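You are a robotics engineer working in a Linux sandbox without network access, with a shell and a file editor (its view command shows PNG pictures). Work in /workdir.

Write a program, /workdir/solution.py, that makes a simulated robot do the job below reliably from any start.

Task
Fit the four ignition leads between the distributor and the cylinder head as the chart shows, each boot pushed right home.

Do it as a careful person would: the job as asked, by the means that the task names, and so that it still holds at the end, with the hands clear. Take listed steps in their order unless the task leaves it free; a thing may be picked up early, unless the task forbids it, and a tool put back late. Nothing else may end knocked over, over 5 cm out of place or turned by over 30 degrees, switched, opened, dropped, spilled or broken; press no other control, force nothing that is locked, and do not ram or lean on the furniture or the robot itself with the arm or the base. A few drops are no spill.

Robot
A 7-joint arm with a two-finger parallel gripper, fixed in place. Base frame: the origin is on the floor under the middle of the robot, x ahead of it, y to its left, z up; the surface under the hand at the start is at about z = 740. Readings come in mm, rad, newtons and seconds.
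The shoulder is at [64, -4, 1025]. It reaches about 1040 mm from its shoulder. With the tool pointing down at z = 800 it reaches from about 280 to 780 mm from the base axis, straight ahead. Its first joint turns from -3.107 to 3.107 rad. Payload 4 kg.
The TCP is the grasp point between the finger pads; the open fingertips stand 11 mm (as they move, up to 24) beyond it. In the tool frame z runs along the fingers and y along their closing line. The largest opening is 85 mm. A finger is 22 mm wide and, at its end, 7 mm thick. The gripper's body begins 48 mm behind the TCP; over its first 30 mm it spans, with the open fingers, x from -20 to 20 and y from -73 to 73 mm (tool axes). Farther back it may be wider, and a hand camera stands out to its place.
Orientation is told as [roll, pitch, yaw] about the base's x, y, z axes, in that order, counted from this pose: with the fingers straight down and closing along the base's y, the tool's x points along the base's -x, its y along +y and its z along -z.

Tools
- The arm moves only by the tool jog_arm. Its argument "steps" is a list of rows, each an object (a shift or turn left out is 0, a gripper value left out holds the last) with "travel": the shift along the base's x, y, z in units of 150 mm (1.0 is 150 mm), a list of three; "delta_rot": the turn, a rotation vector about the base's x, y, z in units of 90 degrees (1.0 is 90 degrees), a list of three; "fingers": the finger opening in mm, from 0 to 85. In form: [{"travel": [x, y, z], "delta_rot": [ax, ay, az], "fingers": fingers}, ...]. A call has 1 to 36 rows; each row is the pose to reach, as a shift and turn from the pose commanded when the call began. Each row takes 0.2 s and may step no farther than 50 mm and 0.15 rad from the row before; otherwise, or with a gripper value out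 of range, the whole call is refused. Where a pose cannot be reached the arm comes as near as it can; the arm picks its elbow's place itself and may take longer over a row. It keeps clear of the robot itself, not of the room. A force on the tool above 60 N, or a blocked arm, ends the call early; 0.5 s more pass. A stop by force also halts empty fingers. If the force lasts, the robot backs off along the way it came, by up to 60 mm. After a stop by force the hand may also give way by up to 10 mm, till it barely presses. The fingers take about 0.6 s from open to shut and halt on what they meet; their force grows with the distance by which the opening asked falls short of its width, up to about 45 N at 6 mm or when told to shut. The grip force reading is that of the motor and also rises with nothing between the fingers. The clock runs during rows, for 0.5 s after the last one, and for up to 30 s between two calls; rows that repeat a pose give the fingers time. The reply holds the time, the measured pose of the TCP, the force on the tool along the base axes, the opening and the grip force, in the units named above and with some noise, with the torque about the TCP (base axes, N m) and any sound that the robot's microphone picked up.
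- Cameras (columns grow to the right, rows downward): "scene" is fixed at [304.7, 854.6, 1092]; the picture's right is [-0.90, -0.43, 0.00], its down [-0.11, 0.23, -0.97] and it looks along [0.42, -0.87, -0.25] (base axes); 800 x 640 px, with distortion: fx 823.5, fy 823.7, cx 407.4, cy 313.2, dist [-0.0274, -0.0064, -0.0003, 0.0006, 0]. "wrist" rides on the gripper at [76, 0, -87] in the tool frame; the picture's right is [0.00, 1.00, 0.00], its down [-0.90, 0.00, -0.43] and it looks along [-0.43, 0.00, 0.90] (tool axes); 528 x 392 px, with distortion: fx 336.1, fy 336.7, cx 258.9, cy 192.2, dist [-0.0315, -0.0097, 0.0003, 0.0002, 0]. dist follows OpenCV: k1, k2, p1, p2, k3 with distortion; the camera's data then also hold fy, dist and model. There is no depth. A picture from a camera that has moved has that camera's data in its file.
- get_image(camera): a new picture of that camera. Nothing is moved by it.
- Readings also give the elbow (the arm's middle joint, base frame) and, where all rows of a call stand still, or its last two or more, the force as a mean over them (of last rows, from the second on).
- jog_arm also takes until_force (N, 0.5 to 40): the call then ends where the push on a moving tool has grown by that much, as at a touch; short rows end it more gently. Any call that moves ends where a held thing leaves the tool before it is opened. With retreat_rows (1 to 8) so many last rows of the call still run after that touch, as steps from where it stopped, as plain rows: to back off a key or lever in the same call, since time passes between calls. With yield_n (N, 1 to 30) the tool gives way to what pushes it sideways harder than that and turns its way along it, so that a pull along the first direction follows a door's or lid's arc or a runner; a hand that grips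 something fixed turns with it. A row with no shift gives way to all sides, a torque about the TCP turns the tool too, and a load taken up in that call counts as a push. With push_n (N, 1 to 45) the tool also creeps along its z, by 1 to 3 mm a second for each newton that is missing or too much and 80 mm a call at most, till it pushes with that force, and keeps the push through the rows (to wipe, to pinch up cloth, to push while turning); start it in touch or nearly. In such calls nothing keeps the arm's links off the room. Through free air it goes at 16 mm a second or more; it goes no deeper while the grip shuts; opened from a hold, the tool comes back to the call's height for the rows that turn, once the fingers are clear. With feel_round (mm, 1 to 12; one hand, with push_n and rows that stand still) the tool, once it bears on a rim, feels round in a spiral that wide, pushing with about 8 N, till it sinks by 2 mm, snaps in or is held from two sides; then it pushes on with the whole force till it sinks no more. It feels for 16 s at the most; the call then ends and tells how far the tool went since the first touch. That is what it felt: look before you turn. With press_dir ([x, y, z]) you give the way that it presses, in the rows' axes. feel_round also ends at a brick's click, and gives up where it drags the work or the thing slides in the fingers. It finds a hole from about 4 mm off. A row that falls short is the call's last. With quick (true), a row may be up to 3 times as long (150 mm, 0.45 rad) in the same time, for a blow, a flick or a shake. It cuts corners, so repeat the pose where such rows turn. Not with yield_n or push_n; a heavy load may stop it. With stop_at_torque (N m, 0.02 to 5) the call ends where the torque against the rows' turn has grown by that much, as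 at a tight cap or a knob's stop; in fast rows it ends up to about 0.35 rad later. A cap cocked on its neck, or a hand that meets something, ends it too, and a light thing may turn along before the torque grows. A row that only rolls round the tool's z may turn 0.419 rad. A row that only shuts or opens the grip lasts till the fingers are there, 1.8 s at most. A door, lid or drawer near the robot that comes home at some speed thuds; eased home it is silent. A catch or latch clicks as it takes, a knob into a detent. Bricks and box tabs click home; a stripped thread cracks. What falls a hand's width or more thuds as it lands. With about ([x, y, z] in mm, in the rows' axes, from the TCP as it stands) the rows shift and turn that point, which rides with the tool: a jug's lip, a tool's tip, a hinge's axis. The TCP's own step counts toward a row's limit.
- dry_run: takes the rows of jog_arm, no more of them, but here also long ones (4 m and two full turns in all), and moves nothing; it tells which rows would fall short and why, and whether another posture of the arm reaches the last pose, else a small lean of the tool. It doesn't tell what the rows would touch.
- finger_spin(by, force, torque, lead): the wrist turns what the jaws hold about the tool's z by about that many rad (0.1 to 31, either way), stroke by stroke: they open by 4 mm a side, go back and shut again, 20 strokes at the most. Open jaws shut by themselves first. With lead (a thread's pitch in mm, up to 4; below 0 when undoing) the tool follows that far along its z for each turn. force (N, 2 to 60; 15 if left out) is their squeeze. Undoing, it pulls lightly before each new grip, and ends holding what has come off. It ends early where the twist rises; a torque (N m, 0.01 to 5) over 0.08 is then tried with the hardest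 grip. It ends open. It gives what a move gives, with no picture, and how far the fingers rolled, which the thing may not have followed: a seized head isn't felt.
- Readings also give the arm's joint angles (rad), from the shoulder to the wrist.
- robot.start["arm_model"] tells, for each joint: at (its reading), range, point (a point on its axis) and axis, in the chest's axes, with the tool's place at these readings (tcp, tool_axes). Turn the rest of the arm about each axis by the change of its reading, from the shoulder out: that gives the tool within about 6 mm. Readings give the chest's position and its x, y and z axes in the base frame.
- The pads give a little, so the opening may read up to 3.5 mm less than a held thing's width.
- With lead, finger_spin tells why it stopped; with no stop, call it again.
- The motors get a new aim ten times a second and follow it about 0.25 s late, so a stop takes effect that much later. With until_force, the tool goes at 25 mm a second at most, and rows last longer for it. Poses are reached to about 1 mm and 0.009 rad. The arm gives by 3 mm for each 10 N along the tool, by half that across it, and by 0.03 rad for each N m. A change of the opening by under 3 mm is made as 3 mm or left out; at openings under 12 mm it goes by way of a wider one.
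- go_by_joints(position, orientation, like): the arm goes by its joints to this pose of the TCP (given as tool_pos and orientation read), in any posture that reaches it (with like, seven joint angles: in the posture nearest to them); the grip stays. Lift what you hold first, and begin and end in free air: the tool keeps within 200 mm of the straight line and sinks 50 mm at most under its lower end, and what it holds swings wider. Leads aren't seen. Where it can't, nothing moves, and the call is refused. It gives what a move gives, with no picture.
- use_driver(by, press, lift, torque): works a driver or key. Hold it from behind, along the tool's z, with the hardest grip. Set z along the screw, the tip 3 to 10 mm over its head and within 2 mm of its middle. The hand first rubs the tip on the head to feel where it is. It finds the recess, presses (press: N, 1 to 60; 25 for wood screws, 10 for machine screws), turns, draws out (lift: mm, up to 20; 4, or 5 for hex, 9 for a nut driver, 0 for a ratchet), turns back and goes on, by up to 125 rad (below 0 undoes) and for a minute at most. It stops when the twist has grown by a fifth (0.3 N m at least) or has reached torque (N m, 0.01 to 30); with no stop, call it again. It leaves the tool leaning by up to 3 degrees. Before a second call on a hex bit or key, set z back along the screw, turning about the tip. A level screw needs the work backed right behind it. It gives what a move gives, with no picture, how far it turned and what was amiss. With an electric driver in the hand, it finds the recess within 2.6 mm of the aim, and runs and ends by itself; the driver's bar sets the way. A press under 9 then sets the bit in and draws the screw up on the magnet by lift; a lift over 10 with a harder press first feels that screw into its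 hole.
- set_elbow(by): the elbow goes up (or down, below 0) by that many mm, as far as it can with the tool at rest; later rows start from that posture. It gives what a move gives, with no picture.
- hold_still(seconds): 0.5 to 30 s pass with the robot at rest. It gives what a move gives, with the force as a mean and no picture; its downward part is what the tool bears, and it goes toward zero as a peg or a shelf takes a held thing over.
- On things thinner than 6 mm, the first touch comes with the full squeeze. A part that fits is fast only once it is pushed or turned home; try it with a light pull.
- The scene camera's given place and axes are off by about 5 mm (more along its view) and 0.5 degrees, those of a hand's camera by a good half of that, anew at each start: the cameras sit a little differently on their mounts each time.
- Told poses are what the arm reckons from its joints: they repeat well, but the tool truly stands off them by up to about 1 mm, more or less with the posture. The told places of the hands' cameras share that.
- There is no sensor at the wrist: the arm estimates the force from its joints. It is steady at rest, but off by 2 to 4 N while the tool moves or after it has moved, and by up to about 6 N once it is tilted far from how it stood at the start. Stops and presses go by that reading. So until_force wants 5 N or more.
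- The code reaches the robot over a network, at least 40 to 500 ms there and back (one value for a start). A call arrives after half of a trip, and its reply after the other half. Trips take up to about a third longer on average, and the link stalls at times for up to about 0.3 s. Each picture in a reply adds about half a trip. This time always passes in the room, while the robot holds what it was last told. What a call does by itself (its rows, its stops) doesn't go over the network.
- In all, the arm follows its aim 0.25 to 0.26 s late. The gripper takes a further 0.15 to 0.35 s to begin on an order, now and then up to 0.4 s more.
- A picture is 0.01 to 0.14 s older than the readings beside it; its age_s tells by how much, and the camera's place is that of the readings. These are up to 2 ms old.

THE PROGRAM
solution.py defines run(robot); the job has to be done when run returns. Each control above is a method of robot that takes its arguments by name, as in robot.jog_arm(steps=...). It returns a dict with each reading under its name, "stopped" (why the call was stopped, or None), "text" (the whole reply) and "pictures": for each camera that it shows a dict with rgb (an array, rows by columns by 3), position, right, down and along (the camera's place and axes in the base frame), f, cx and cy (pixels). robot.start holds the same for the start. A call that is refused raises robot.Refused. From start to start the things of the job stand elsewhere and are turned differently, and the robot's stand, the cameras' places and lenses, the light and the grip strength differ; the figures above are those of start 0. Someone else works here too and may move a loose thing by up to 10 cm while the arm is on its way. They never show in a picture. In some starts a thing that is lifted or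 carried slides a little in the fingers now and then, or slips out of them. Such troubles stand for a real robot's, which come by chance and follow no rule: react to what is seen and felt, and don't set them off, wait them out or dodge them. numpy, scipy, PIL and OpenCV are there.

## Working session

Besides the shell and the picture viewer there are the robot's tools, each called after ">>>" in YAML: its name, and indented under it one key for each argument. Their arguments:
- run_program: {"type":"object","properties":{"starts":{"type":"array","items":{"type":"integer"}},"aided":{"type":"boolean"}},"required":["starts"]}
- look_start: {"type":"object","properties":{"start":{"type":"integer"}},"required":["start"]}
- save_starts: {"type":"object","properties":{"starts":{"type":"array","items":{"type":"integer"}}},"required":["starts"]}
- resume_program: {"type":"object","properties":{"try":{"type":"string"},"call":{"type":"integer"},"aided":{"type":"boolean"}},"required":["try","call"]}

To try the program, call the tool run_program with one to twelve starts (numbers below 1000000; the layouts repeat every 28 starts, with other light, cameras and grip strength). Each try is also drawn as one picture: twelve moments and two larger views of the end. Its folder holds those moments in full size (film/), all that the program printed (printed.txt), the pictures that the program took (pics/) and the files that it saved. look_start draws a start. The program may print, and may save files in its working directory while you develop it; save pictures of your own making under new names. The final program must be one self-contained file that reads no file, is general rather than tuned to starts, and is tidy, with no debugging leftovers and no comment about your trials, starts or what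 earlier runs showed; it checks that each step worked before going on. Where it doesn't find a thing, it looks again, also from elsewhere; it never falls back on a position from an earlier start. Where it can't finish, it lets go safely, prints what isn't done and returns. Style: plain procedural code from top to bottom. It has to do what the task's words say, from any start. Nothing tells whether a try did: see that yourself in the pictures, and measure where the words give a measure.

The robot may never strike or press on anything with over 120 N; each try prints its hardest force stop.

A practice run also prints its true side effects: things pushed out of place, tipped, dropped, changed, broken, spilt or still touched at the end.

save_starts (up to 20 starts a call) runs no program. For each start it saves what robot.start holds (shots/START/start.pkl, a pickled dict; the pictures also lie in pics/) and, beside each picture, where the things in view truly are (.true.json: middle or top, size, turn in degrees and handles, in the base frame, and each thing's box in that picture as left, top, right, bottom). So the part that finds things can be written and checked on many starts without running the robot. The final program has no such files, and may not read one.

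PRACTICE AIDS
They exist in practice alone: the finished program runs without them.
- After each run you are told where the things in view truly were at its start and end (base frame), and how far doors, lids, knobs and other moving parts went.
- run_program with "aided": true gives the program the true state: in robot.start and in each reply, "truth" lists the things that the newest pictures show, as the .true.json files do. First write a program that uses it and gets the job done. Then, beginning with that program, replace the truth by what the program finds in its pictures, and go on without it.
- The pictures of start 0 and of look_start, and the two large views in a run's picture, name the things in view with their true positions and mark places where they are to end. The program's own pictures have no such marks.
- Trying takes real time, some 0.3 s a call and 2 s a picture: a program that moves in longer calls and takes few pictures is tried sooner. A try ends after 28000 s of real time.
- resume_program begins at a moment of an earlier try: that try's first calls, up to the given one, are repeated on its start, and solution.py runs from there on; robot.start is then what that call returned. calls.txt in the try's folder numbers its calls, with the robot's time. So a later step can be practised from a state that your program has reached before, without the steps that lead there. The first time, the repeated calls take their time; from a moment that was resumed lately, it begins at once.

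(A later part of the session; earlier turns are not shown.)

>>> run_program:
  starts: [0,2,15,18]
  aided: true

```text
start 0: the program ran to its end; ended at 799 s after 465 calls; force stops 0; side effects: none; picture: runs/010_start0/film.png
truly, at the start (base frame, mm): ignition lead middle [672.0, 276.0, 744.0]; ignition lead boot middle [544.0, 239.0, 747.0], turned 96.0 degrees; ignition lead boot middle [807.0, 265.0, 747.0], turned 96.0 degrees; ignition lead middle [631.0, 374.0, 744.0]; ignition lead boot middle [518.0, 302.0, 747.0], turned 112.0 degrees; ignition lead boot middle [762.0, 402.0, 747.0], turned 112.0 degrees; ignition lead middle [616.0, -157.0, 746.0]; ignition lead boot middle [548.0, -33.0, 747.0], turned 48.0 degrees; ignition lead boot middle [705.0, -267.0, 753.0], turned 40.0 degrees; ignition lead middle [650.0, -266.0, 744.0]; ignition lead boot middle [524.0, -219.0, 747.0], turned 80.0 degrees; ignition lead boot middle [784.0, -263.0, 747.0], turned 81.0 degrees
truly, at the end (base frame, mm): ignition lead middle [688.0, 104.0, 878.0]; ignition lead boot middle [724.0, 162.0, 815.0], turned 176.0 degrees; ignition lead boot middle [623.0, 88.0, 809.0], turned -68.0 degrees; ignition lead middle [666.0, 1.0, 878.0]; ignition lead boot middle [724.0, 26.0, 815.0], turned 147.0 degrees; ignition lead boot middle [623.0, 32.0, 809.0], turned -158.0 degrees; ignition lead middle [646.0, 113.0, 880.0]; ignition lead boot middle [724.0, 94.0, 815.0], turned 112.0 degrees; ignition lead boot middle [567.0, 88.0, 809.0], turned -160.0 degrees; ignition lead middle [636.0, -21.0, 868.0]; ignition lead boot middle [567.0, 32.0, 809.0], turned -7.0 degrees; ignition lead boot middle [724.0, -42.0, 815.0], turned -78.0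 degrees; leaflet middle [996.0, -210.0, 873.0], turned 90.0 degrees
fitted ['A', '1', 'D', '2', 'B', '3', 'C', '4']

start 2: the program ran to its end; ended at 773 s after 451 calls; force stops 0; side effects: none; picture: runs/010_start2/film.png
truly, at the start (base frame, mm): ignition lead middle [647.0, 172.0, 747.0]; ignition lead boot middle [513.0, 170.0, 748.0], turned 72.0 degrees; ignition lead boot middle [775.0, 127.0, 747.0], turned 80.0 degrees; ignition lead middle [637.0, 185.0, 744.0]; ignition lead boot middle [523.0, 116.0, 747.0], turned 111.0 degrees; ignition lead boot middle [770.0, 210.0, 747.0], turned 111.0 degrees; ignition lead middle [650.0, -214.0, 744.0]; ignition lead boot middle [510.0, -217.0, 747.0], turned 102.0 degrees; ignition lead boot middle [768.0, -160.0, 747.0], turned 103.0 degrees; ignition lead middle [647.0, -338.0, 744.0]; ignition lead boot middle [513.0, -357.0, 747.0], turned 108.0 degrees; ignition lead boot middle [764.0, -273.0, 747.0], turned 108.0 degrees
truly, at the end (base frame, mm): ignition lead middle [594.0, 17.0, 873.0]; ignition lead boot middle [517.0, -12.0, 809.0], turned 69.0 degrees; ignition lead boot middle [674.0, -6.0, 815.0], turned -20.0 degrees; ignition lead middle [586.0, -122.0, 868.0]; ignition lead boot middle [674.0, -142.0, 815.0], turned 107.0 degrees; ignition lead boot middle [517.0, -68.0, 809.0], turned 172.0 degrees; ignition lead middle [611.0, -97.0, 878.0]; ignition lead boot middle [572.0, -68.0, 809.0], turned 51.0 degrees; ignition lead boot middle [674.0, -74.0, 815.0], turned -47.0 degrees; ignition lead middle [606.0, 50.0, 874.0]; ignition lead boot middle [674.0, 62.0, 815.0], turned -138.0 degrees; ignition lead boot middle [573.0, -12.0, 809.0], turned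 -112.0 degrees; leaflet middle [946.0, -310.0, 873.0], turned 90.0 degrees
fitted ['A', '1', 'D', '2', 'B', '3', 'C', '4']

start 15: the program ran to its end; ended at 818 s after 443 calls; force stops 0; side effects: none; picture: runs/010_start15/film.png
truly, at the start (base frame, mm): ignition lead middle [714.0, 238.0, 753.0]; ignition lead boot middle [579.0, 273.0, 747.0], turned 65.0 degrees; ignition lead boot middle [819.0, 162.0, 747.0], turned 64.0 degrees; ignition lead middle [686.0, 282.0, 744.0]; ignition lead boot middle [570.0, 216.0, 747.0], turned 109.0 degrees; ignition lead boot middle [819.0, 303.0, 747.0], turned 109.0 degrees; ignition lead middle [695.0, -40.0, 749.0]; ignition lead boot middle [557.0, -41.0, 748.0], turned 101.0 degrees; ignition lead boot middle [816.0, 11.0, 748.0], turned 99.0 degrees; ignition lead middle [645.0, -216.0, 744.0]; ignition lead boot middle [524.0, -158.0, 747.0], turned 75.0 degrees; ignition lead boot middle [779.0, -227.0, 747.0], turned 75.0 degrees
truly, at the end (base frame, mm): ignition lead middle [711.0, 236.0, 753.0]; ignition lead boot middle [575.0, 249.0, 747.0], turned 77.0 degrees; ignition lead boot middle [819.0, 167.0, 747.0], turned 65.0 degrees; ignition lead middle [658.0, 60.0, 880.0]; ignition lead boot middle [724.0, 76.0, 815.0], turned 97.0 degrees; ignition lead boot middle [622.0, 82.0, 809.0], turned -116.0 degrees; ignition lead middle [650.0, 126.0, 849.0]; ignition lead boot middle [566.0, 138.0, 809.0], turned 125.0 degrees; ignition lead boot middle [724.0, 144.0, 815.0], turned -5.0 degrees; ignition lead middle [693.0, 147.0, 867.0]; ignition lead boot middle [725.0, 212.0, 815.0], turned -96.0 degrees; ignition lead boot middle [624.0, 137.0, 809.0], turned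 -127.0 degrees
Not done: socket C has no lead.

start 18: the program ran to its end; ended at 870 s after 602 calls; force stops 0; side effects: none; picture: runs/010_start18/film.png
truly, at the start (base frame, mm): ignition lead middle [609.0, 50.0, 753.0]; ignition lead boot middle [471.0, 74.0, 747.0], turned 72.0 degrees; ignition lead boot middle [713.0, -22.0, 747.0], turned 62.0 degrees; ignition lead middle [533.0, 220.0, 744.0]; ignition lead boot middle [410.0, 167.0, 747.0], turned 103.0 degrees; ignition lead boot middle [667.0, 227.0, 747.0], turned 103.0 degrees; ignition lead middle [585.0, -320.0, 744.0]; ignition lead boot middle [451.0, -311.0, 747.0], turned 97.0 degrees; ignition lead boot middle [713.0, -281.0, 747.0], turned 97.0 degrees; ignition lead middle [577.0, -398.0, 744.0]; ignition lead boot middle [444.0, -422.0, 747.0], turned 111.0 degrees; ignition lead boot middle [691.0, -329.0, 747.0], turned 111.0 degrees
truly, at the end (base frame, mm): ignition lead middle [609.0, 50.0, 753.0]; ignition lead boot middle [470.0, 74.0, 747.0], turned 72.0 degrees; ignition lead boot middle [713.0, -22.0, 747.0], turned 62.0 degrees; ignition lead middle [589.0, -40.0, 845.0]; ignition lead boot middle [624.0, 12.0, 815.0], turned 161.0 degrees; ignition lead boot middle [523.0, -63.0, 809.0], turned -40.0 degrees; ignition lead middle [565.0, -151.0, 871.0]; ignition lead boot middle [523.0, -118.0, 809.0], turned 51.0 degrees; ignition lead boot middle [624.0, -124.0, 815.0], turned -42.0 degrees; ignition lead middle [548.0, -46.0, 851.0]; ignition lead boot middle [467.0, -62.0, 809.0], turned 126.0 degrees; ignition lead boot middle [624.0, -57.0, 815.0], turned -93.0 degrees
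Not done: socket C has no lead.
```

```bash
cd /workdir && wc -l s/*.py && cat s/0head.py s/1see.py
```

```text
  120 s/0head.py
  379 s/1see.py
  187 s/2model.py
  129 s/3move.py
  221 s/4plan.py
  237 s/5job.py
 1273 total
"""Fits four ignition leads between a distributor and a cylinder head, as the chart shows.

Lengths are in mm. A boot is known by its shoulder `at` and the direction `d` of its pin.
A pose is a pair: the place of the TCP and the tool's axes as the columns of a matrix.
"""
import cv2
import numpy as np
from scipy.optimize import least_squares
from scipy.spatial import ConvexHull
from scipy.spatial.transform import Rotation
import pickle, time  #D
np.set_printoptions(precision=2, suppress=True, linewidth=200)  #D

UP = np.array([0.0, 0.0, 1.0])
BENCH_Z = 740.0

# The robot.
FINGERS_DOWN = np.diag([-1.0, 1.0, -1.0])
LENS_AT = np.array([76.0, 0.0, -87.0])
LENS_AXES = np.array([[0.0, -0.903, -0.43], [1.0, 0.0, 0.0], [0.0, -0.43, 0.903]])
REST_POSTURE = np.array([0.0, -0.15, 0.0, 1.35, 0.0, 1.3, 0.0])
WIDE, AJAR, SHUT = 85.0, 28.0, 15.0
HOVER = 21.0

# A lead: its pin, the straight part of its boot, the whole boot, and the cable between the boots.
PIN, BODY, BOOT, CABLE = 14.0, 28.0, 40.0, 250.0

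# The engine parts and what stands round them, from the bench under the distributor's middle.
SOCKETS = {'A': (28, 28, 56.4), 'B': (28, -28, 56.4), 'C': (-28, -28, 56.4), 'D': (-28, 28, 56.4),
           '1': (129, 102, 62.4), '2': (129, 34, 62.4), '3': (129, -34, 62.4), '4': (129, -102, 62.4)}
BLOCKS = np.array([((-143, -1500, -80), (400, 1500, 0)), ((-50, -79, -9), (50, 79, 8)),
                   ((78, -160, -9), (174, 160, 8)), ((86, -131, 0), (166, 131, 62)),
                   ((72, -116, 0), (90, 116, 48)), ((284, -215, 0), (400, 215, 440)),
                   ((300, -1500, 0), (400, 1500, 260))], np.float32)
POSTS = [(0, 0, 55, 56)] + [(x, side * y, 9, 16) for x, y in ((-37, 66), (37, 66), (90, 147), (162, 147))
                            for side in (-1, 1)]

# The layers of a classified picture.
RUBBER, BRASS, BLUE, SHOWN = range(4)

# What is known at present: the last reply, the arm's model, the engine's place, the boots.
S = {}


def log(*a):  #D
    with open('log.txt', 'a') as f:  #D
        print('%3d %6.1f' % (S.get('calls', 0), S['reply']['clock']), *a, file=f)  #D
#D
#D
# ---------------------------------------------------------------- geometry

def unit(v):
    return v / np.linalg.norm(v, axis=-1, keepdims=True)


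def length(v):
    return np.linalg.norm(v, axis=-1)


def ramp(v, zero, one):
    return np.clip((v - zero) / (one - zero), 0, 1)


def wrap(degrees):
    return (degrees + 180) % 360 - 180


def bearing(v):
    return np.degrees(np.arctan2(v[..., 1], v[..., 0]))


def spin(degrees):
    c, s = np.cos(np.radians(degrees)), np.sin(np.radians(degrees))
    return np.array([[c, -s, 0], [s, c, 0], [0, 0, 1]])


def heading(degrees):
    return spin(degrees)[:, 0]


def turned(vector):
    return Rotation.from_rotvec(vector).as_matrix()


def turn_of(R):
    return Rotation.from_matrix(R).as_rotvec()


def turn_onto(a, b):
    """The shortest turn that takes direction a to direction b, as a rotation vector."""
    axis = np.cross(a, b)
    return axis / (length(axis) + 1e-12) * np.arctan2(length(axis), a @ b)


def across(d):
    """Two unit vectors square to the direction(s) d."""
    a = unit(np.cross(d, np.where(np.abs(d[..., 2:]) < 0.9, UP, [1.0, 0, 0])))
    return a, np.cross(d, a)


def on_bench(x, y, z=0.0):
    """A place told from the distributor's foot, in the base frame."""
    return S['origin'] + spin(S['yaw']) @ (x, y, z)


def between(poses, step, turn):
    """The way through the poses, without the first, cut into steps no longer than `step` and `turn`."""
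    rows = []
    for (pa, Ra), (pb, Rb) in zip(poses, poses[1:]):
        swing = turn_of(Rb @ Ra.T)
        n = int(max(1, np.ceil(length(pb - pa) / step), np.ceil(length(swing) / turn)))
        share = np.arange(1, n + 1)[:, None] / n
        rows += zip(pa + (pb - pa) * share, turned(swing * share) @ Ra)
    return rows


def stacked(poses):
    return np.array([p for p, _ in poses]), np.array([R for _, R in poses])


# ---------------------------------------------------------------- pictures

def project(view, P):
    d = P - view['position']
    z = np.maximum(d @ view['along'], 1.0)
    x, y = d @ view['right'] / z, d @ view['down'] / z
    k1, k2, p1, p2, k3 = view['dist']
    r2 = np.minimum(x * x + y * y, 1.5)
    g = 1 + r2 * (k1 + r2 * (k2 + r2 * k3))
    return np.stack([view['f'] * (x * g + 2 * p1 * x * y + p2 * (r2 + 2 * x * x)) + view['cx'],
                     view['fy'] * (y * g + p1 * (r2 + 2 * y * y) + 2 * p2 * x * y) + view['cy']], -1)


def sight_line(view, pixel):
    K = np.array([[view['f'], 0, view['cx']], [0, view['fy'], view['cy']], [0, 0, 1]])
    x, y = cv2.undistortPoints(np.array([[pixel]], float), K, np.array(view['dist'], float)).ravel()
    return unit(x * view['right'] + y * view['down'] + view['along'])


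def sample(image, pixels):
    """The image's values at any array of pixels; zero outside it."""
    flat = pixels.reshape(-1, 2).astype(np.float32)
    grid = np.concatenate([flat, np.zeros((-len(flat) % 1024, 2), np.float32)]).reshape(-1, 1024, 2)
    values = cv2.remap(image, grid, None, cv2.INTER_LINEAR, borderMode=cv2.BORDER_CONSTANT)
    return values.reshape((-1,) + image.shape[2:])[:len(flat)].reshape(pixels.shape[:-1] + image.shape[2:])


def remount(view, mount):
    """The view with its camera shifted and turned on its mount (camera axes; mm, mrad)."""
    A = np.stack([view['right'], view['down'], view['along']], 1)
    B = A @ turned(mount[3:] / 1000)
    return dict(view, position=view['position'] + A @ mount[:3], right=B[:, 0], down=B[:, 1], along=B[:, 2])


def classify(view, width):
    """Maps of how much each pixel looks like rubber, brass and cable, and of where the fingers hide nothing."""
    rgb = cv2.GaussianBlur(view['rgb'], (0, 0), 0.7)
    lens = remount(dict(view, position=LENS_AT, **dict(zip(('right', 'down', 'along'), LENS_AXES.T))), S['mount'])
    shown = np.ones(rgb.shape[:2], np.uint8)
    for corners, _ in finger_parts(width):
        outline = project(lens, np.maximum(corners, (-99, -99, -62))).astype(np.int32)
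        cv2.fillConvexPoly(shown, cv2.convexHull(outline), 0)
    shown = cv2.erode(shown, np.ones((5, 5), np.uint8))
    r, g, b = rgb.transpose(2, 0, 1)
    warm, hue = (r - b) / (r + b + 20), (g - b) / (np.abs(r - b) + 1)
    wood = (shown > 0) & (warm > 0.06) & (warm < 0.32) & (hue > 0.42) & (hue < 1.1) & (r > 60) & (r < 235)
    if wood.sum() > 2000:
        tone = np.median(rgb[wood], axis=0)
        rgb = rgb * (np.array([1.15, 1.0, 0.77]) * tone[1] / tone).astype(np.float32)
    r, g, b = rgb.transpose(2, 0, 1)
    warm, hue = (r - b) / (r + b + 10), (g - b) / (np.abs(r - b) + 1)
    rubber = ramp(warm, 0.15, 0.05) * ramp(warm, -0.27, -0.12) * ramp(rgb.max(2), 140, 100)
    brass = ramp(warm, 0.24, 0.40) * ramp(hue, 0.3, 0.42)
    blue = ramp(warm, -0.10, -0.28) * ramp(b - r, 12, 30)
    return (np.dstack([rubber, brass, blue, np.ones_like(blue)]) * shown[..., None]).astype(np.float32)


def cable_ridge(maps):
    """A map that is 1 along the middle of each cable and falls off to its sides, with the map of what is shown."""
    inside = cv2.distanceTransform((maps[..., BLUE] > 0.4).astype(np.uint8), cv2.DIST_L2, 5)
    ridge = np.sqrt(inside / np.maximum(cv2.dilate(inside, np.ones((9, 9))), 1))
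    ridge = 0.85 * cv2.GaussianBlur(ridge, (0, 0), 1.0) + 0.15 * cv2.GaussianBlur(ridge, (0, 0), 4.0)
    return np.dstack([ridge, maps[..., SHOWN]])


def take_view(robot):
    """A classified picture from the wrist camera."""
    reply = robot.get_image(camera='wrist')
    S['calls'] = S.get('calls', 0) + 1; S['truth'] = reply.get('truth'); S['npic'] = S.get('npic', 0) + 1  #D
    view = dict(reply['pictures']['wrist'])
    for key in ('position', 'right', 'down', 'along'):
        view[key] = np.array(view[key], float)
    view = remount(view, S['mount'])
    view['rgb'] = view['rgb'].astype(np.float32)
    view['maps'] = classify(view, S['reply']['grip_width'])
    view['ridge'] = cable_ridge(view['maps'])
    view['n'] = S['npic']  #D
    pickle.dump({k: S.get(k) for k in ('reply', 'truth', 'mount', 'origin', 'yaw', 'sockets', 'fitted', 'boots', 'npic', 'arm')}, open('meta.pkl', 'ab'))  #D
    return view


# ---------------------------------------------------------------- finding the sockets

def redness(rgb):
    return (rgb[..., 0] - rgb[..., 1]) / (rgb[..., 0] + rgb[..., 1] + 40)


def find_engine(view):
    """The best match of the eight sockets in a view: its score, the distributor's foot and the yaw."""
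    xs, ys = np.arange(250.0, 1000), np.arange(-500.0, 500)
    X, Y = np.meshgrid(xs, ys, indexing='ij')
    r = np.hypot(*np.meshgrid(np.arange(-14, 15), np.arange(-14, 15)))
    rings = cv2.GaussianBlur((((r > 5.4) & (r < 9.4)) | (r > 12)).astype(np.float32), (0, 0), 1.0)[2:-2, 2:-2]
    match = {}
    for height in {s[2] for s in SOCKETS.values()}:
        top = sample(redness(view['rgb']), project(view, np.stack([X, Y, np.full_like(X, BENCH_Z + height)], -1)))
        likeness = np.clip(cv2.matchTemplate(top, rings, cv2.TM_CCOEFF_NORMED), 0, 1)
        match[height] = cv2.dilate(np.pad(likeness, 12), np.ones((3, 3)))
    best = (0, None, None)
    for yaw in np.arange(-45.0, 46):
        score = 0
        for s in SOCKETS.values():
            dx, dy, _ = np.rint(spin(yaw) @ s).astype(int)
            score = score + np.roll(match[s[2]], (-dx, -dy), (0, 1)) / len(SOCKETS)
        i, j = np.unravel_index(np.argmax(score), score.shape)
        if score[i, j] > best[0]:
            best = (score[i, j], np.array([xs[i], ys[j], BENCH_Z]), yaw)
    return best


def centre_socket(view, guess, reach):
    """Where on its plane the socket near `guess` shows in a view, and how round it looks there."""
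    image = np.dstack([np.sqrt(view['rgb']).mean(2), 12 * redness(view['rgb'])])
    angle = np.linspace(0, 2 * np.pi, 32, endpoint=False)
    for span, pitch, radii in ((reach, 0.5, np.arange(3, 14.1, 1.0)), (0.6, 0.1, np.arange(3, 7.6, 0.5))):
        shifts = np.arange(-span, span + 1e-6, pitch)
        centres = guess + np.array([(a, b, 0) for a in shifts for b in shifts])
        rings = np.stack([np.outer(radii, np.cos(angle)), np.outer(radii, np.sin(angle)),
                          np.outer(radii > 8, np.full(32, 0.7))], -1)
        slope = np.diff(sample(image, project(view, centres[:, None, None] + rings)), axis=1)
        even = (slope.mean(2) ** 2).sum((1, 2))
        k = np.argmax(even)
        guess = centres[k]
    return guess, even[k] / ((slope[k] ** 2).mean(1).sum() + 1e-6)


def calibrate(views, origin, yaw):
    """Fits the camera's mount and the sockets' places to the views; tells whether enough sockets agreed."""
    local = np.array(list(SOCKETS.values()), float)
    on_head = np.array([name.isdigit() for name in SOCKETS])

    def places(x):
        return origin + x[6:9] + (local + np.outer(on_head, x[10:13])) @ spin(yaw + x[9]).T

    def misfit(x, seen):
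        cameras, P = [remount(v, x[:6]) for v in views], places(x)
        errors = [(project(cameras[i], P[j]) - pixel) * mm / 0.4 for i, j, pixel, mm in seen]
        return np.concatenate(errors + [x[:3] / 3, x[3:6] / 5, [x[8] / 5], x[10:] / 3])

    x = np.zeros(13)
    for reach in (8.0, 2.5):
        seen = []
        for i, view in enumerate(remount(v, x[:6]) for v in views):
            for j, guess in enumerate(places(x)):
                centre, roundness = centre_socket(view, guess, reach)
                if roundness > 0.6:
                    seen.append((i, j, project(view, centre), length(centre - view['position']) / view['f']))
        x = least_squares(misfit, x, loss='soft_l1', args=(seen,)).x
    agreed = (length(misfit(x, seen)[:2 * len(seen)].reshape(-1, 2)) < 3).sum()
    log('calib', x, len(seen), agreed)  #D
    if agreed >= 16:
        S.update(mount=x[:6], origin=origin + (x[6], x[7], 0), yaw=yaw + x[9], sockets=dict(zip(SOCKETS, places(x))))
    return agreed >= 16


# ---------------------------------------------------------------- finding boots and cables

def boot_score(views, at, d, needed=2.0):
    """How well boots (rows of `at` and `d`) match the views, from 0 to 1; full marks take `needed` views."""
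    spots = np.array([(s, t) for s in (-6, -16, -26) for t in (-4.5, 4.5)]
                     + [(-34, 0), (6, 0), (11, 0), (-44, 0), (-47, 0)]
                     + [(s, t) for s in (-5, -18, -32) for t in (-11.5, 11.5)])
    total = weight = 0
    for v in views:
        side = np.cross(d, unit(at - v['position']))
        sine = length(side)
        side = side / (sine[:, None] + 1e-9)
        m = sample(v['maps'], project(v, at[:, None] + spots[:, :1] * d[:, None] + spots[:, 1:] * side[:, None]))
        ends = (m[:, 7:9, BRASS].mean(1) + 0.15) * (m[:, 9:11, BLUE].mean(1) + 0.15) / 1.15 ** 2
        fit = m[:, :7, RUBBER].mean(1) ** 2 * np.sqrt(ends) * (1 - 0.6 * m[:, 11:, RUBBER].mean(1))
        w = ramp(m[:, :11, SHOWN].mean(1), 0.8, 1.0) * ramp(sine, 0.25, 0.55) * in_sight(v, (at - 15 * d).mean(0))
        total, weight = total + w * fit, weight + w
    return total / np.maximum(weight, needed)


def boot_outline(view, at, d):
    """Points on a boot's outline in a view: their places, outward directions and what lies inside."""
    back = unit(view['position'] - at)
    n = unit(np.cross(d, back))
    near, ahead = np.cross(n, d), np.cross(back, n)
    toward = d @ back > 0
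    points = []
    for side in (-n, n):
        points += [(at + s * d + np.interp(s, (-BOOT, -BODY), (4.4, 7.7)) * side, side, RUBBER)
                   for s in np.arange(-37, -1, 3.0)]
        points += [(at + s * d + 4.2 * side, side, BRASS) for s in (5, 8, 11)]
    ends = [(at, 4.2 if toward else 7.7, ahead, RUBBER), (at - BOOT * d, 4.4 if toward else 3.0, -ahead, RUBBER),
            (at + (PIN - 1.5) * d + 1.4 * ahead, -2.8 if toward else 2.8, ahead, BRASS)]
    for centre, radius, outward, kind in ends:
        points += [(centre + t * n + radius * np.sqrt(1 - (t / radius) ** 2) * near, outward, kind)
                   for t in (-2, -0.7, 0.7, 2)]
    return [np.array(column) for column in zip(*points)]


def rough_edges(view, P, N, kind, span):
    """How far outside the outline's points their kind of stuff ends in a view, and how clearly."""
    offsets = np.arange(-span - 1, span + 1.01, 0.25)
    m = sample(view['maps'], project(view, P[:, None] + offsets[:, None] * N[:, None]))
    line = m[np.arange(len(P)), :, kind]
    drop = line[:, :-8] - line[:, 8:]
    top = drop.max(1, keepdims=True)
    peak = np.abs(np.arange(drop.shape[1]) - drop.argmax(1)[:, None]) <= 8
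    w = np.clip(drop - 0.6 * top, 0, None) * peak + 1e-9
    return w @ offsets[4:-4] / w.sum(1), ramp(top[:, 0], 0.25, 0.7) * (m[..., SHOWN].min(1) > 0.9)


def fine_edges(view, P, N):
    """How far outside the outline's points the colour is half way from inside to outside, and how clearly."""
    reach = 2.2 * length(P.mean(0) - view['position']) / view['f']
    gap = np.zeros(len(P))
    for _ in range(3):
        offsets = gap[:, None] + np.linspace(-reach, reach, 13)
        line = sample(view['rgb'], project(view, P[:, None] + offsets[..., None] * N[:, None]))
        inner, outer = line[:, :2].mean(1, keepdims=True), line[:, -2:].mean(1, keepdims=True)
        contrast = length(inner - outer)
        inside = np.clip(((line - outer) * (inner - outer)).sum(2) / (contrast ** 2 + 1e-6), 0, 1)
        gap = gap + (inside.mean(1) - 0.5) * 2 * reach
    return gap, ramp(contrast[:, 0], 10, 45) * (np.abs(gap) < 1.5)


def fit_boot(views, at, d, doubt=(30.0, 1.0), spans=(3.5, 2.5, 1.5, 1.5)):
    """Fits a boot's outline to the edges in the views; `doubt` (mm, rad) is how far off the guess may be."""
    at0, d0 = at, d
    views = [v for v in views if length(np.cross(d, unit(at - v['position']))) > 0.35 and in_sight(v, at - 15 * d)]
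    for span in spans if views else ():
        a, b = across(d)
        rows, gaps, weights = [], [], []
        for v in views:
            P, N, kind = boot_outline(v, at, d)
            gap, clear = rough_edges(v, P, N, kind, span)
            if span < 2:
                gap, sharp = fine_edges(v, P, N)
                clear = clear * sharp
            s = (P - at) @ d
            rows.append(np.column_stack([N, s * (N @ a), s * (N @ b), kind == RUBBER, kind == BRASS]))
            gaps.append(gap)
            weights.append(clear * np.where(kind == BRASS, 0.6, 1) * 200 / max(length(at - v['position']), 150))
        A, y, w = np.concatenate(rows), np.concatenate(gaps), np.concatenate(weights)
        prior = np.diag(1 / np.array([doubt[0]] * 3 + [doubt[1]] * 2 + [0.4, 0.4]))
        pull = prior @ np.r_[at0 - at, (d0 - d) @ a, (d0 - d) @ b, 0, 0]
        x = np.zeros(7)
        for tolerance in (3.0, 1.0, 0.6, 0.5):
            k = w / np.sqrt(1 + ((A @ x - y) / tolerance) ** 2)
            x = np.linalg.lstsq(np.vstack([A * k[:, None], prior]), np.r_[y * k, pull], rcond=None)[0]
        at, d = at + x[:3], unit(d + x[3] * a + x[4] * b)
    return at, d


def find_pins(views):
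    """Places where brass next to rubber shows in more than one view."""
    pins = []
    for v in views:
        brass = cv2.morphologyEx((v['maps'][..., BRASS] > 0.5).astype(np.uint8), cv2.MORPH_CLOSE, np.ones((3, 3)))
        rubber = cv2.morphologyEx((v['maps'][..., RUBBER] > 0.5).astype(np.uint8), cv2.MORPH_OPEN, np.ones((5, 5)))
        _, label, stats, middles = cv2.connectedComponentsWithStats(brass)
        for i in np.unique(label[cv2.dilate(rubber, np.ones((9, 9))) > 0]):
            if i == 0 or not 8 < stats[i, cv2.CC_STAT_AREA] < 2000:
                continue
            P = v['position'] + np.arange(80, 750, 2.5)[:, None] * sight_line(v, middles[i])
            P = P[(P[:, 2] > BENCH_Z - 80) & (P[:, 2] < BENCH_Z + 200) & (solid_gap(P) > -6)]
            if len(P) < 3:
                continue
            agree = sum(sample(u['maps'], project(u, P))[:, BRASS] for u in views if u is not v)
            agree = np.convolve(agree, [1 / 3] * 3, 'same')
            for _ in range(2):
                j = np.argmax(agree)
                if agree[j] > 0.4 and all(length(P[j] - pin) > 3 for pin in pins):
                    pins.append(P[j])
                agree[max(j - 6, 0):j + 7] = 0
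    return pins


def all_directions():
    k = np.arange(700) + 0.5
    z = 1 - 2 * k / len(k)
    return np.stack([np.sqrt(1 - z * z) * np.cos(k * 2.39996), np.sqrt(1 - z * z) * np.sin(k * 2.39996), z], 1)


def best_boot(views, at, d, least):
    """The best of many guesses at a loose boot, fitted to the views; None if it scores under `least`."""
    score = boot_score(views, at, d)
    j = np.argmax(score)
    if score[j] < least:
        return None
    at, d = fit_boot(views, at[j], d[j], (10.0, 0.5))
    return {'at': at, 'd': d, 'socket': None, 'mate': None, 'score': boot_score(views, at[None], d[None])[0]}


def find_boots(views):
    """The loose boots whose pins the views show, best first; one may be listed twice."""
    directions = all_directions()
    found = [best_boot(views, pin - 7.5 * directions, directions, 0.3) for pin in find_pins(views)]
    return sorted([b for b in found if b and b['score'] > 0.45], key=lambda b: -b['score'])


def is_new(boot, boots):
    return all(length(middle(boot) - middle(b)) > 11 for b in boots)


def middle(boot):
    return boot['at'] - 15 * boot['d']


def tail(boot):
    return boot['at'] - BOOT * boot['d']


def trace_cable(views, boot, others, homing):
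    """Follows the cable from a boot's tail through space, drawn toward the others' tails if `homing`.

    Gives the cable's points as far as it is seen, and its ways to other boots as (cost, points, boot, other).
    """
    step = 5.0
    bends = np.array([(0, 0)] + [(r * np.cos(a + r * 9), r * np.sin(a + r * 9))
                                 for r, n in ((0.1, 6), (0.22, 8), (0.4, 10)) for a in np.arange(n) * 2 * np.pi / n])
    paths, heads, cost, seen = tail(boot)[None, None], -boot['d'][None], np.zeros(1), np.ones((1, 1))
    links = []
    for n in range(1, int((CABLE + 20) / step)):
        a, b = across(heads)
        h = unit(heads[:, None] + bends[:, :1] * a[:, None] + bends[:, 1:] * b[:, None])
        P = paths[:, -1:] + step * h
        m = np.array([sample(v['ridge'], project(v, P)) * in_sight(v, P[0, 0]) for v in views])
        good = ((m[..., 0] * m[..., 1]).sum(0) + 0.25) / (m[..., 1].sum(0) + 0.5)
        total = (cost[:, None] + 1 - good + 1.5 * (bends ** 2).sum(1)
                 + 0.3 * ramp(P[..., 2], BENCH_Z + 2, BENCH_Z - 2)).ravel()
        astray = np.min([length(P - tail(o)) for o in others], 0).ravel() + n * step - CABLE if homing else 0
        order = np.argsort(total + 0.3 * np.maximum(astray, 0))[:2500]
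        cell = np.floor(np.concatenate([P / 1.5, h / 0.2], 2).reshape(-1, 6)[order]) @ (997 ** 0.5) ** np.arange(6)
        order = order[np.sort(np.unique(cell, return_index=True)[1])[:250]]
        parent = order // len(bends)
        paths = np.concatenate([paths[parent], P.reshape(-1, 1, 3)[order]], 1)
        seen = np.concatenate([seen[parent], good.reshape(-1, 1)[order]], 1)
        heads, cost = h.reshape(-1, 3)[order], total[order]
        for other in others if n * step > CABLE - 25 else ():
            there = np.flatnonzero((length(paths[:, -1] - tail(other)) < 5) & (heads @ other['d'] > 0.6))
            if len(there) and cost[there[0]] / n < 0.5:
                links.append(((cost[there[0]] + 0.1 * abs(n * step - CABLE)) / n, paths[there[0]], boot, other))
    return paths[0][:np.argmax(np.cumsum(seen[0] - 0.55)) + 1], links


def boot_at_end(views, cable):
    """The boot at the end of a cable that was followed all the way, even with its pin hidden; or None."""
    if length(np.diff(cable, axis=0)).sum() < CABLE - 30:
        return None
    directions = all_directions()
    directions = directions[directions @ unit(cable[-3] - cable[-7]) > 0.5]
    at = (cable[-6:, None] + BOOT * directions).reshape(-1, 3)
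    return best_boot(views, at, np.tile(directions, (6, 1)), 0.03)


def read_bench(views):
    """All boots in the views, loose or fitted, each with its cable and the boot at its other end."""
    boots = [{'at': S['sockets'][name], 'd': -UP, 'socket': name, 'mate': None} for name in S['fitted']]
    for boot in find_boots(views):
        if is_new(boot, boots):
            boots.append(boot)
    for homing in (False, True):
        single, links = [b for b in boots if b['mate'] is None], []
        for boot in single:
            others = [b for b in single if b is not boot and length(tail(b) - tail(boot)) < CABLE]
            if others or not homing:
                cable, ways = trace_cable(views, boot, others, homing)
                boot.setdefault('cable', cable)
                links += ways
        for cost, cable, boot, other in sorted(links, key=lambda link: link[0]):
            if boot['mate'] is None and other['mate'] is None:
                boot.update(mate=other, cable=cable)
                other.update(mate=boot, cable=cable[::-1])
                boot['link'] = other['link'] = cost + homing  #D
        for boot in single:
            other = None if boot['mate'] or homing else boot_at_end(views, boot['cable'])
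            if other and (other['score'] > 0.2 or boot['socket']) and is_new(other, boots):
                cable = boot['cable'][:np.argmin(length(boot['cable'] - tail(other))) + 1]
                boot.update(mate=other, cable=cable)
                other.update(mate=boot, cable=cable[::-1])
                boots.append(other)
    return boots
```

```bash
cd /workdir && cat s/2model.py s/3move.py
```

```text
# ---------------------------------------------------------------- the hand and the room round it

def finger_parts(width):
    """The fingers as convex slabs in the tool frame: their corners and the spacing of test points on them."""
    h = width / 2
    tip = np.sqrt(57.5 ** 2 - (h - 5.5) ** 2) - 33.4
    swing = np.arcsin(37 / 57.5) - np.arcsin((h - 5.5) / 57.5) - 0.12
    ky, kz = 30.6 + 31.7 * np.cos(swing), -83.5 + 31.7 * np.sin(swing)
    outlines = [(11, [(h, tip), (h + 7, tip), (h, tip - 37), (h + 7, tip - 37)], 6),
                (9, [(h + 7, tip - 15), (h + 12, tip - 18), (h + 7, tip - 37), (h + 19, tip - 37)], 9),
                (14, [(h + 3, tip - 37), (h + 19, tip - 38), (h + 3, tip - 55), (h + 34, tip - 50)], 10),
                (20, [(h + 2, tip - 39), (h + 14, tip - 39), (7, -78), (20, -78)], 14),
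                (12, [(h + 20, tip - 54), (h + 31, tip - 48), (ky - 20, kz - 14), (ky + 8, kz)], 14)]
    return [(np.array([(x, side * y, z) for x in (-half, half) for y, z in outline], float), pitch)
            for half, outline, pitch in outlines for side in (-1, 1)]


def box(lo, hi):
    return np.array([(x, y, z) for x in (lo[0], hi[0]) for z in (lo[2], hi[2]) for y in (lo[1], hi[1])], float)


def hand_model(width):
    """The hand at an opening: points on it, the room that each should keep, and the planes of its convex parts."""
    if width not in S['hands']:
        lens = box((-14, -13, -28), (14, 13, -1)) @ LENS_AXES.T + LENS_AT
        parts = finger_parts(width) + [
            (box((-30, -37, -105), (30, 37, -66)), 20), (box((-38, -38, -150), (38, 38, -105)), 26),
            (box((-60, -20, -122), (-36, 20, -86)), 14), (lens, 14), (box((36, -8, -122), (80, 8, -100)), 16),
            (box((36, -45, -160), (76, 45, -126)), 20), (box((-42, -42, -350), (42, 42, -150)), 42)]
        points = []
        for corners, pitch in parts:
            c = corners.reshape(2, 2, 2, 3)
            counts = [int(np.ceil(length(np.diff(c, axis=k)).max() / pitch)) + 1 for k in range(3)]
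            u = np.stack(np.meshgrid(*[np.linspace(0, 1, n) for n in counts], indexing='ij'), -1).reshape(-1, 3)
            u = u[((u == 0) | (u == 1)).any(1)]
            w = np.stack([1 - u, u], -1)
            points.append(np.einsum('ni,nj,nk,ijkx->nx', w[:, 0], w[:, 1], w[:, 2], c))
        points = np.concatenate(points)
        jaws = box((-11, -width / 2, -13), (11, width / 2, 24))
        planes = [np.unique(ConvexHull(c).equations.round(5), axis=0) for c in [c for c, _ in parts] + [jaws]]
        S['hands'][width] = points, 0.6 + 0.05 * (24 - points[:, 2]), planes
    return S['hands'][width]


def solid_gap(P):
    """The distance of points from the bench, the chart, the distributor and the head."""
    x, y, z = np.moveaxis(((P - S['origin']) @ spin(S['yaw'])).astype(np.float32), -1, 0).copy()
    gap = np.inf
    for lo, hi in BLOCKS:
        flat = np.maximum(np.maximum(lo[0] - x, x - hi[0]), np.maximum(lo[1] - y, y - hi[1]))
        gap = np.minimum(gap, np.maximum(flat, np.maximum(lo[2] - z, z - hi[2])))
    for px, py, radius, height in POSTS:
        gap = np.minimum(gap, np.maximum(np.sqrt((x - px) ** 2 + (y - py) ** 2) - radius, np.maximum(-9 - z, z - height)))
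    return gap


def in_sight(view, point):
    """Whether no engine part stands between the camera and the point."""
    return solid_gap(point + np.arange(12, 150, 8.0)[:, None] * unit(view['position'] - point)).min() > -3


def hand_room(p, R, width):
    """For each pose, the room that the hand has to spare from solid things."""
    points, margin, _ = hand_model(width)
    return (solid_gap(p[:, None] + points @ R.transpose(0, 2, 1)) - margin).min(1)


def clutter(boots, without=()):
    """Balls (x, y, z, radius, cost of touching) that cover the boots and their cables, but for some boots' own."""
    balls = [np.zeros((0, 5))]
    for boot in boots:
        if any(boot is b for b in without):
            continue
        cost = 6.0 if boot['socket'] else 1.5
        balls.append([(*(boot['at'] + s * boot['d']), radius, cost)
                      for s, radius in ((9, 4), (-4, 8), (-11, 8), (-18, 8), (-25, 8), (-34, 6))])
        if not any(boot['mate'] is b for b in without):
            cable = boot['cable']
            cost = np.where(solid_gap(cable) < 12, 1.0, 0.25) * (1 if boot['mate'] is None else 0.5)
            balls.append(np.column_stack([cable, np.full(len(cable), 3.0), cost]))
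    return np.concatenate(balls)


def touch_cost(p, R, width, balls, jaws=True):
    """For each pose, the cost of the balls that the hand touches, or has between its jaws."""
    local = (balls[:, :3] - p[:, None]) @ R
    near = (np.abs(local[..., 0] - 20) < 100) & (np.abs(local[..., 1]) < width / 2 + 60) & (local[..., 2] < 45)
    points = local[near]
    planes = hand_model(width)[2]
    gap = np.full(near.shape, 99.0)
    gap[near] = np.min([(part[:, :3] @ points.T + part[:, 3:]).max(0) for part in planes[:None if jaws else -1]], 0)
    return ramp(gap - balls[:, 3], 4, -2) ** 2 @ balls[:, 4]


# ---------------------------------------------------------------- the arm's model

def read_arm(start):
    arm = {key: np.array(value, float) for key, value in start['arm_model'].items()}
    arm['axis'] = unit(arm['axis'])
    arm['tool_axes'] = Rotation.from_matrix(arm['tool_axes'].T).as_matrix()
    arm['chest'] = np.array(start['chest position'], float)
    arm['cross'] = np.cross(np.eye(3), arm['axis'][:, None])
    return arm


def arm_poses(Q):
    """For rows of joint angles: the TCP, the tool's axes, the Jacobian (m, rad) and the joints' places."""
    arm = S['arm']
    R, shift = np.tile(np.eye(3), (len(Q), 1, 1)), arm['chest']
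    axes, joints = np.empty((2, len(Q), 7, 3))
    for j, (axis, point, K) in enumerate(zip(arm['axis'], arm['point'], arm['cross'])):
        axes[:, j], joints[:, j] = R @ axis, R @ point + shift
        angle = (Q[:, j] - arm['at'][j])[:, None, None]
        R = R @ (np.eye(3) + np.sin(angle) * K + (1 - np.cos(angle)) * (K @ K))
        shift = joints[:, j] - R @ point
    p = R @ arm['tcp'] + shift
    J = np.concatenate([np.cross(axes, p[:, None] - joints) / 1000, axes], 2).transpose(0, 2, 1)
    return p, R @ arm['tool_axes'], J, joints


def solve_arm(Q, p, R, rounds):
    """Moves postures toward poses by the least joint motion; gives them and whether each arrived."""
    for _ in range(rounds):
        now, axes, J, _ = arm_poses(Q)
        error = np.concatenate([(p - now) / 1000, turn_of(R @ axes.transpose(0, 2, 1))], 1)
        Jt = J.transpose(0, 2, 1)
        change = (Jt @ np.linalg.solve(J @ Jt + 1e-4 * np.eye(6), error[..., None]))[..., 0]
        change /= np.maximum(1, np.abs(change).max(1, keepdims=True) / 0.5)
        Q = np.clip(Q + change, *S['arm']['range'].T)
    return Q, length(error) < 0.005


def seed_postures(p):
    """Postures to start from for a TCP at p: the elbow up or to a side, the wrist either way round."""
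    return np.array([(np.radians(bearing(p)) + 0.5 * elbow, 0.4, elbow, 1.5, roll, bend, twist)
                     for elbow in (-1.2, -0.5, 0.0, 0.5, 1.2)
                     for roll, bend in ((0, 1), (0, -0.8), (1.5, 0.8), (-1.5, 0.8))
                     for twist in (-1.8, 0.0, 1.8)])


def posture_cost(Q):
    """The cost of postures that near a joint's end, hang the elbow low or bring the forearm near something."""
    lo, hi = S['arm']['range'].T
    joints = arm_poses(Q)[3]
    forearm = joints[:, 3:4] + np.linspace(0, 1, 6)[:, None] * (joints[:, 5:6] - joints[:, 3:4])
    return (8 * (ramp(np.minimum(Q - lo, hi - Q), 0.3, 0) ** 3).sum(1) + 3 * ramp(Q[:, 3], 0.7, 0.2) ** 2
            + 3 * ramp(joints[:, 3, 2], BENCH_Z + 380, BENCH_Z + 200) + 20 * ramp(solid_gap(forearm).min(1), 95, 70))


def way_cost(poses):
    """The best posture to start a way through the poses from, and its cost."""
    Q, arrived = solve_arm(seed_postures(poses[0][0]), *poses[0], 20)
    starts = Q = Q[arrived]
    cost = np.zeros(len(Q))
    for p, R in between(poses, 45, 0.25):
        if not len(Q):
            break
        before = Q
        Q, arrived = solve_arm(Q, p, R, 3)
        strain = 3 * ramp(np.abs(Q - before).max(1), 0.35, 0.8) + 0.7 * ramp(np.abs(Q[:, 5]), 0.4, 0.1)
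        cost = np.maximum(cost, posture_cost(Q) + strain)
        keep = arrived & (cost < 6)
        starts, Q, cost = starts[keep], Q[keep], cost[keep]
    if not len(Q):
        return None, np.inf
    cost = cost + 0.03 * length(starts - REST_POSTURE)
    return starts[np.argmin(cost)], cost.min()


def wrist_from_shoulder(p, R):
    arm = S['arm']
    return p - R[..., 2] * length(arm['tcp'] - arm['point'][5]) - arm['chest'] - arm['point'][1]


def within_reach(p, R):
    """For each pose, whether the wrist is neither too near the shoulder nor too far from it."""
    span = length(wrist_from_shoulder(p, R))
    return (span > 280) & (span < 722)


def drawn_in(p, R):
    """The pose, shifted toward the robot at its own height if it would stretch the arm."""
    wrist = wrist_from_shoulder(p, R)
    excess = length(wrist[:2]) - np.sqrt(670 ** 2 - wrist[2] ** 2)
    return p - max(excess, 0) * heading(bearing(wrist)), R


# ---------------------------------------------------------------- moving

def pose_now():
    reply = S['reply']
    return np.array(reply['tool_pos'], float), Rotation.from_euler('xyz', reply['orientation']).as_matrix() @ FINGERS_DOWN


def posture_now():
    return np.array(S['reply']['joint angles'], float)


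def force_now():
    return np.array(S['reply']['ft_force'], float)


def jog(robot, steps, **options):
    S['reply'] = robot.jog_arm(steps=steps, **options)
    S['calls'] = S.get('calls', 0) + 1  #D
    if S['reply']['stopped'] or S['reply'].get('heard'): log('   jog:', S['reply']['stopped'], S['reply'].get('heard'), force_now())  #D
    return S['reply']


def set_fingers(robot, width):
    if abs(S['reply']['grip_width'] - width) > 3:
        jog(robot, [{'fingers': float(width)}])


def move(robot, poses, step=30.0, turn=0.13, **options):
    """Takes the tool through the poses; tells whether it arrived."""
    p0, R0 = pose_now()
    rows = between([(p0, R0)] + list(poses), step, turn)
    for first in range(0, len(rows), 36):
        part = rows[first:first + 36]
        steps = [{'travel': ((p - p0) / 150).tolist(), 'delta_rot': (turn_of(R @ R0.T) / (np.pi / 2)).tolist()}
                 for p, R in part]
        if jog(robot, steps, **options)['stopped']:
            return False
        p0, R0 = part[-1]
    p, R = pose_now()
    if length(p - p0) > 2 or length(turn_of(R @ R0.T)) > 0.03: log('   short', p - p0, turn_of(R @ R0.T), posture_now())  #D
    return length(p - p0) < 4 and length(turn_of(R @ R0.T)) < 0.05


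def nudge(robot, shift):
    """Shifts the pose that the arm aims at, wherever the tool is held back; gives the reply."""
    rows = int(np.ceil(length(shift) / 8 + 0.01))
    return jog(robot, [{'travel': (shift * min(k / rows, 1) / 150).tolist()} for k in range(1, rows + 2)])


def raised(q, height):
    """The posture with the hand lifted by `height` and drawn in a little."""
    p, R, _, _ = arm_poses(q[None])
    return solve_arm(q[None], p + height * (UP - 0.4 * heading(bearing(p[0]))), R, 6)[0][0]


def route_cost(route, width, balls):
    """The cost of what the hand would meet, going by the joints through the postures."""
    Q = np.concatenate([np.linspace(a, b, int(np.abs(b - a).max() / 0.06) + 2) for a, b in zip(route, route[1:])])
    p, R, _, _ = arm_poses(Q)
    room, touch = hand_room(p, R, width), touch_cost(p, R, width, balls + (0, 0, 0, 10, 0))
    return max(0, min(25, room[0] - 1, room[-1] - 1) - room.min()) + max(0, touch.max() - max(touch[0], touch[-1]))


def travel(robot, goal):
    """Takes the empty hand to a posture by the joints, clear of everything; tells whether it arrived."""
    q = posture_now()
    width = WIDE if S['reply']['grip_width'] > AJAR + 5 else AJAR
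    routes = [[q, goal]] + [[q, raised(q, h), raised(goal, h), goal] for h in (60, 140)]
    routes += [[q, REST_POSTURE, goal], [q, raised(q, 140), REST_POSTURE, raised(goal, 140), goal]]
    balls = clutter(S['boots'])
    costs = []
    for route in routes:
        costs.append(route_cost(route, width, balls))
        if costs[-1] == 0:
            break
    if len(costs) > 1: log('   routes', np.array(costs))  #D
    route = routes[np.argmin(costs)]
    for a, b in zip(route, route[1:]):
        for q in leg_stops(a, b):
            p, R, _, _ = arm_poses(q[None])
            angles = Rotation.from_matrix(R[0] @ FINGERS_DOWN).as_euler('xyz')
            try:
                S['reply'] = robot.go_by_joints(position=p[0].tolist(), orientation=angles.tolist(), like=q.tolist())
                S['calls'] = S.get('calls', 0) + 1  #D
            except robot.Refused:
                import traceback; log('   refused', traceback.format_exc()[-300:], posture_now(), q)  #D
                return False
            if np.abs(posture_now() - q).max() > 0.1 or S['reply']['stopped']: log('   gbj off', posture_now(), q, S['reply']['stopped'])  #D
            if S['reply']['stopped']:
                return False
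    return True


def leg_stops(a, b):
    """Postures from a to b, so close together that the tool goes nearly straight between them."""
    p = arm_poses(np.linspace(a, b, 9))[0]
    if length(p - np.linspace(p[0], p[-1], 9)).max() < 120 and p[:, 2].min() > min(p[0, 2], p[-1, 2]) - 35:
        return [b]
    return leg_stops(a, (a + b) / 2) + leg_stops((a + b) / 2, b)


def eye_postures(eye, target, near, rolls):
    """Postures that look from `eye` at `target`, the camera rolled by some of `rolls`, and their costs."""
    along = unit(target - eye)
    right = unit(np.cross(along, heading(S['yaw']) + 0.5 * UP))
    camera = np.stack([right, np.cross(along, right), along], 1)
    R = Rotation.from_matrix([camera @ spin(roll) @ LENS_AXES.T for roll in rolls]).as_matrix()
    p = eye - R @ LENS_AT
    balls = clutter(S['boots']) + (0, 0, 0, 12, 0)
    free = within_reach(p, R) & (hand_room(p, R, WIDE) > 15) & (touch_cost(p, R, WIDE, balls) == 0)
    if not free.any():
        return np.zeros((0, 7)), np.zeros(0)
    seeds = np.repeat([near, REST_POSTURE], free.sum(), 0)
    Q, arrived = solve_arm(seeds, np.tile(p[free], (2, 1)), np.tile(R[free], (2, 1, 1)), 20)
    cost = posture_cost(Q) + 0.4 * length(Q - near) + 0.2 * length(Q - REST_POSTURE)
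    return Q[arrived], cost[arrived]


def look(robot, eye, target, rolls=(-30, -15, 0, 15, 30)):
    """A view of `target` from `eye`, or from as near there as the arm gets; None if it can't."""
    for share in (0, 0.1, 0.2, 0.3, 0.45):
        Q, cost = eye_postures(eye + share * (np.array([430, 0, BENCH_Z + 400]) - eye), target, posture_now(), rolls)
        if len(Q) and travel(robot, Q[np.argmin(cost)]):
            if share: log('   eye drawn in', share)  #D
            return take_view(robot)
    log('   no view', eye, target)  #D
    return None
```

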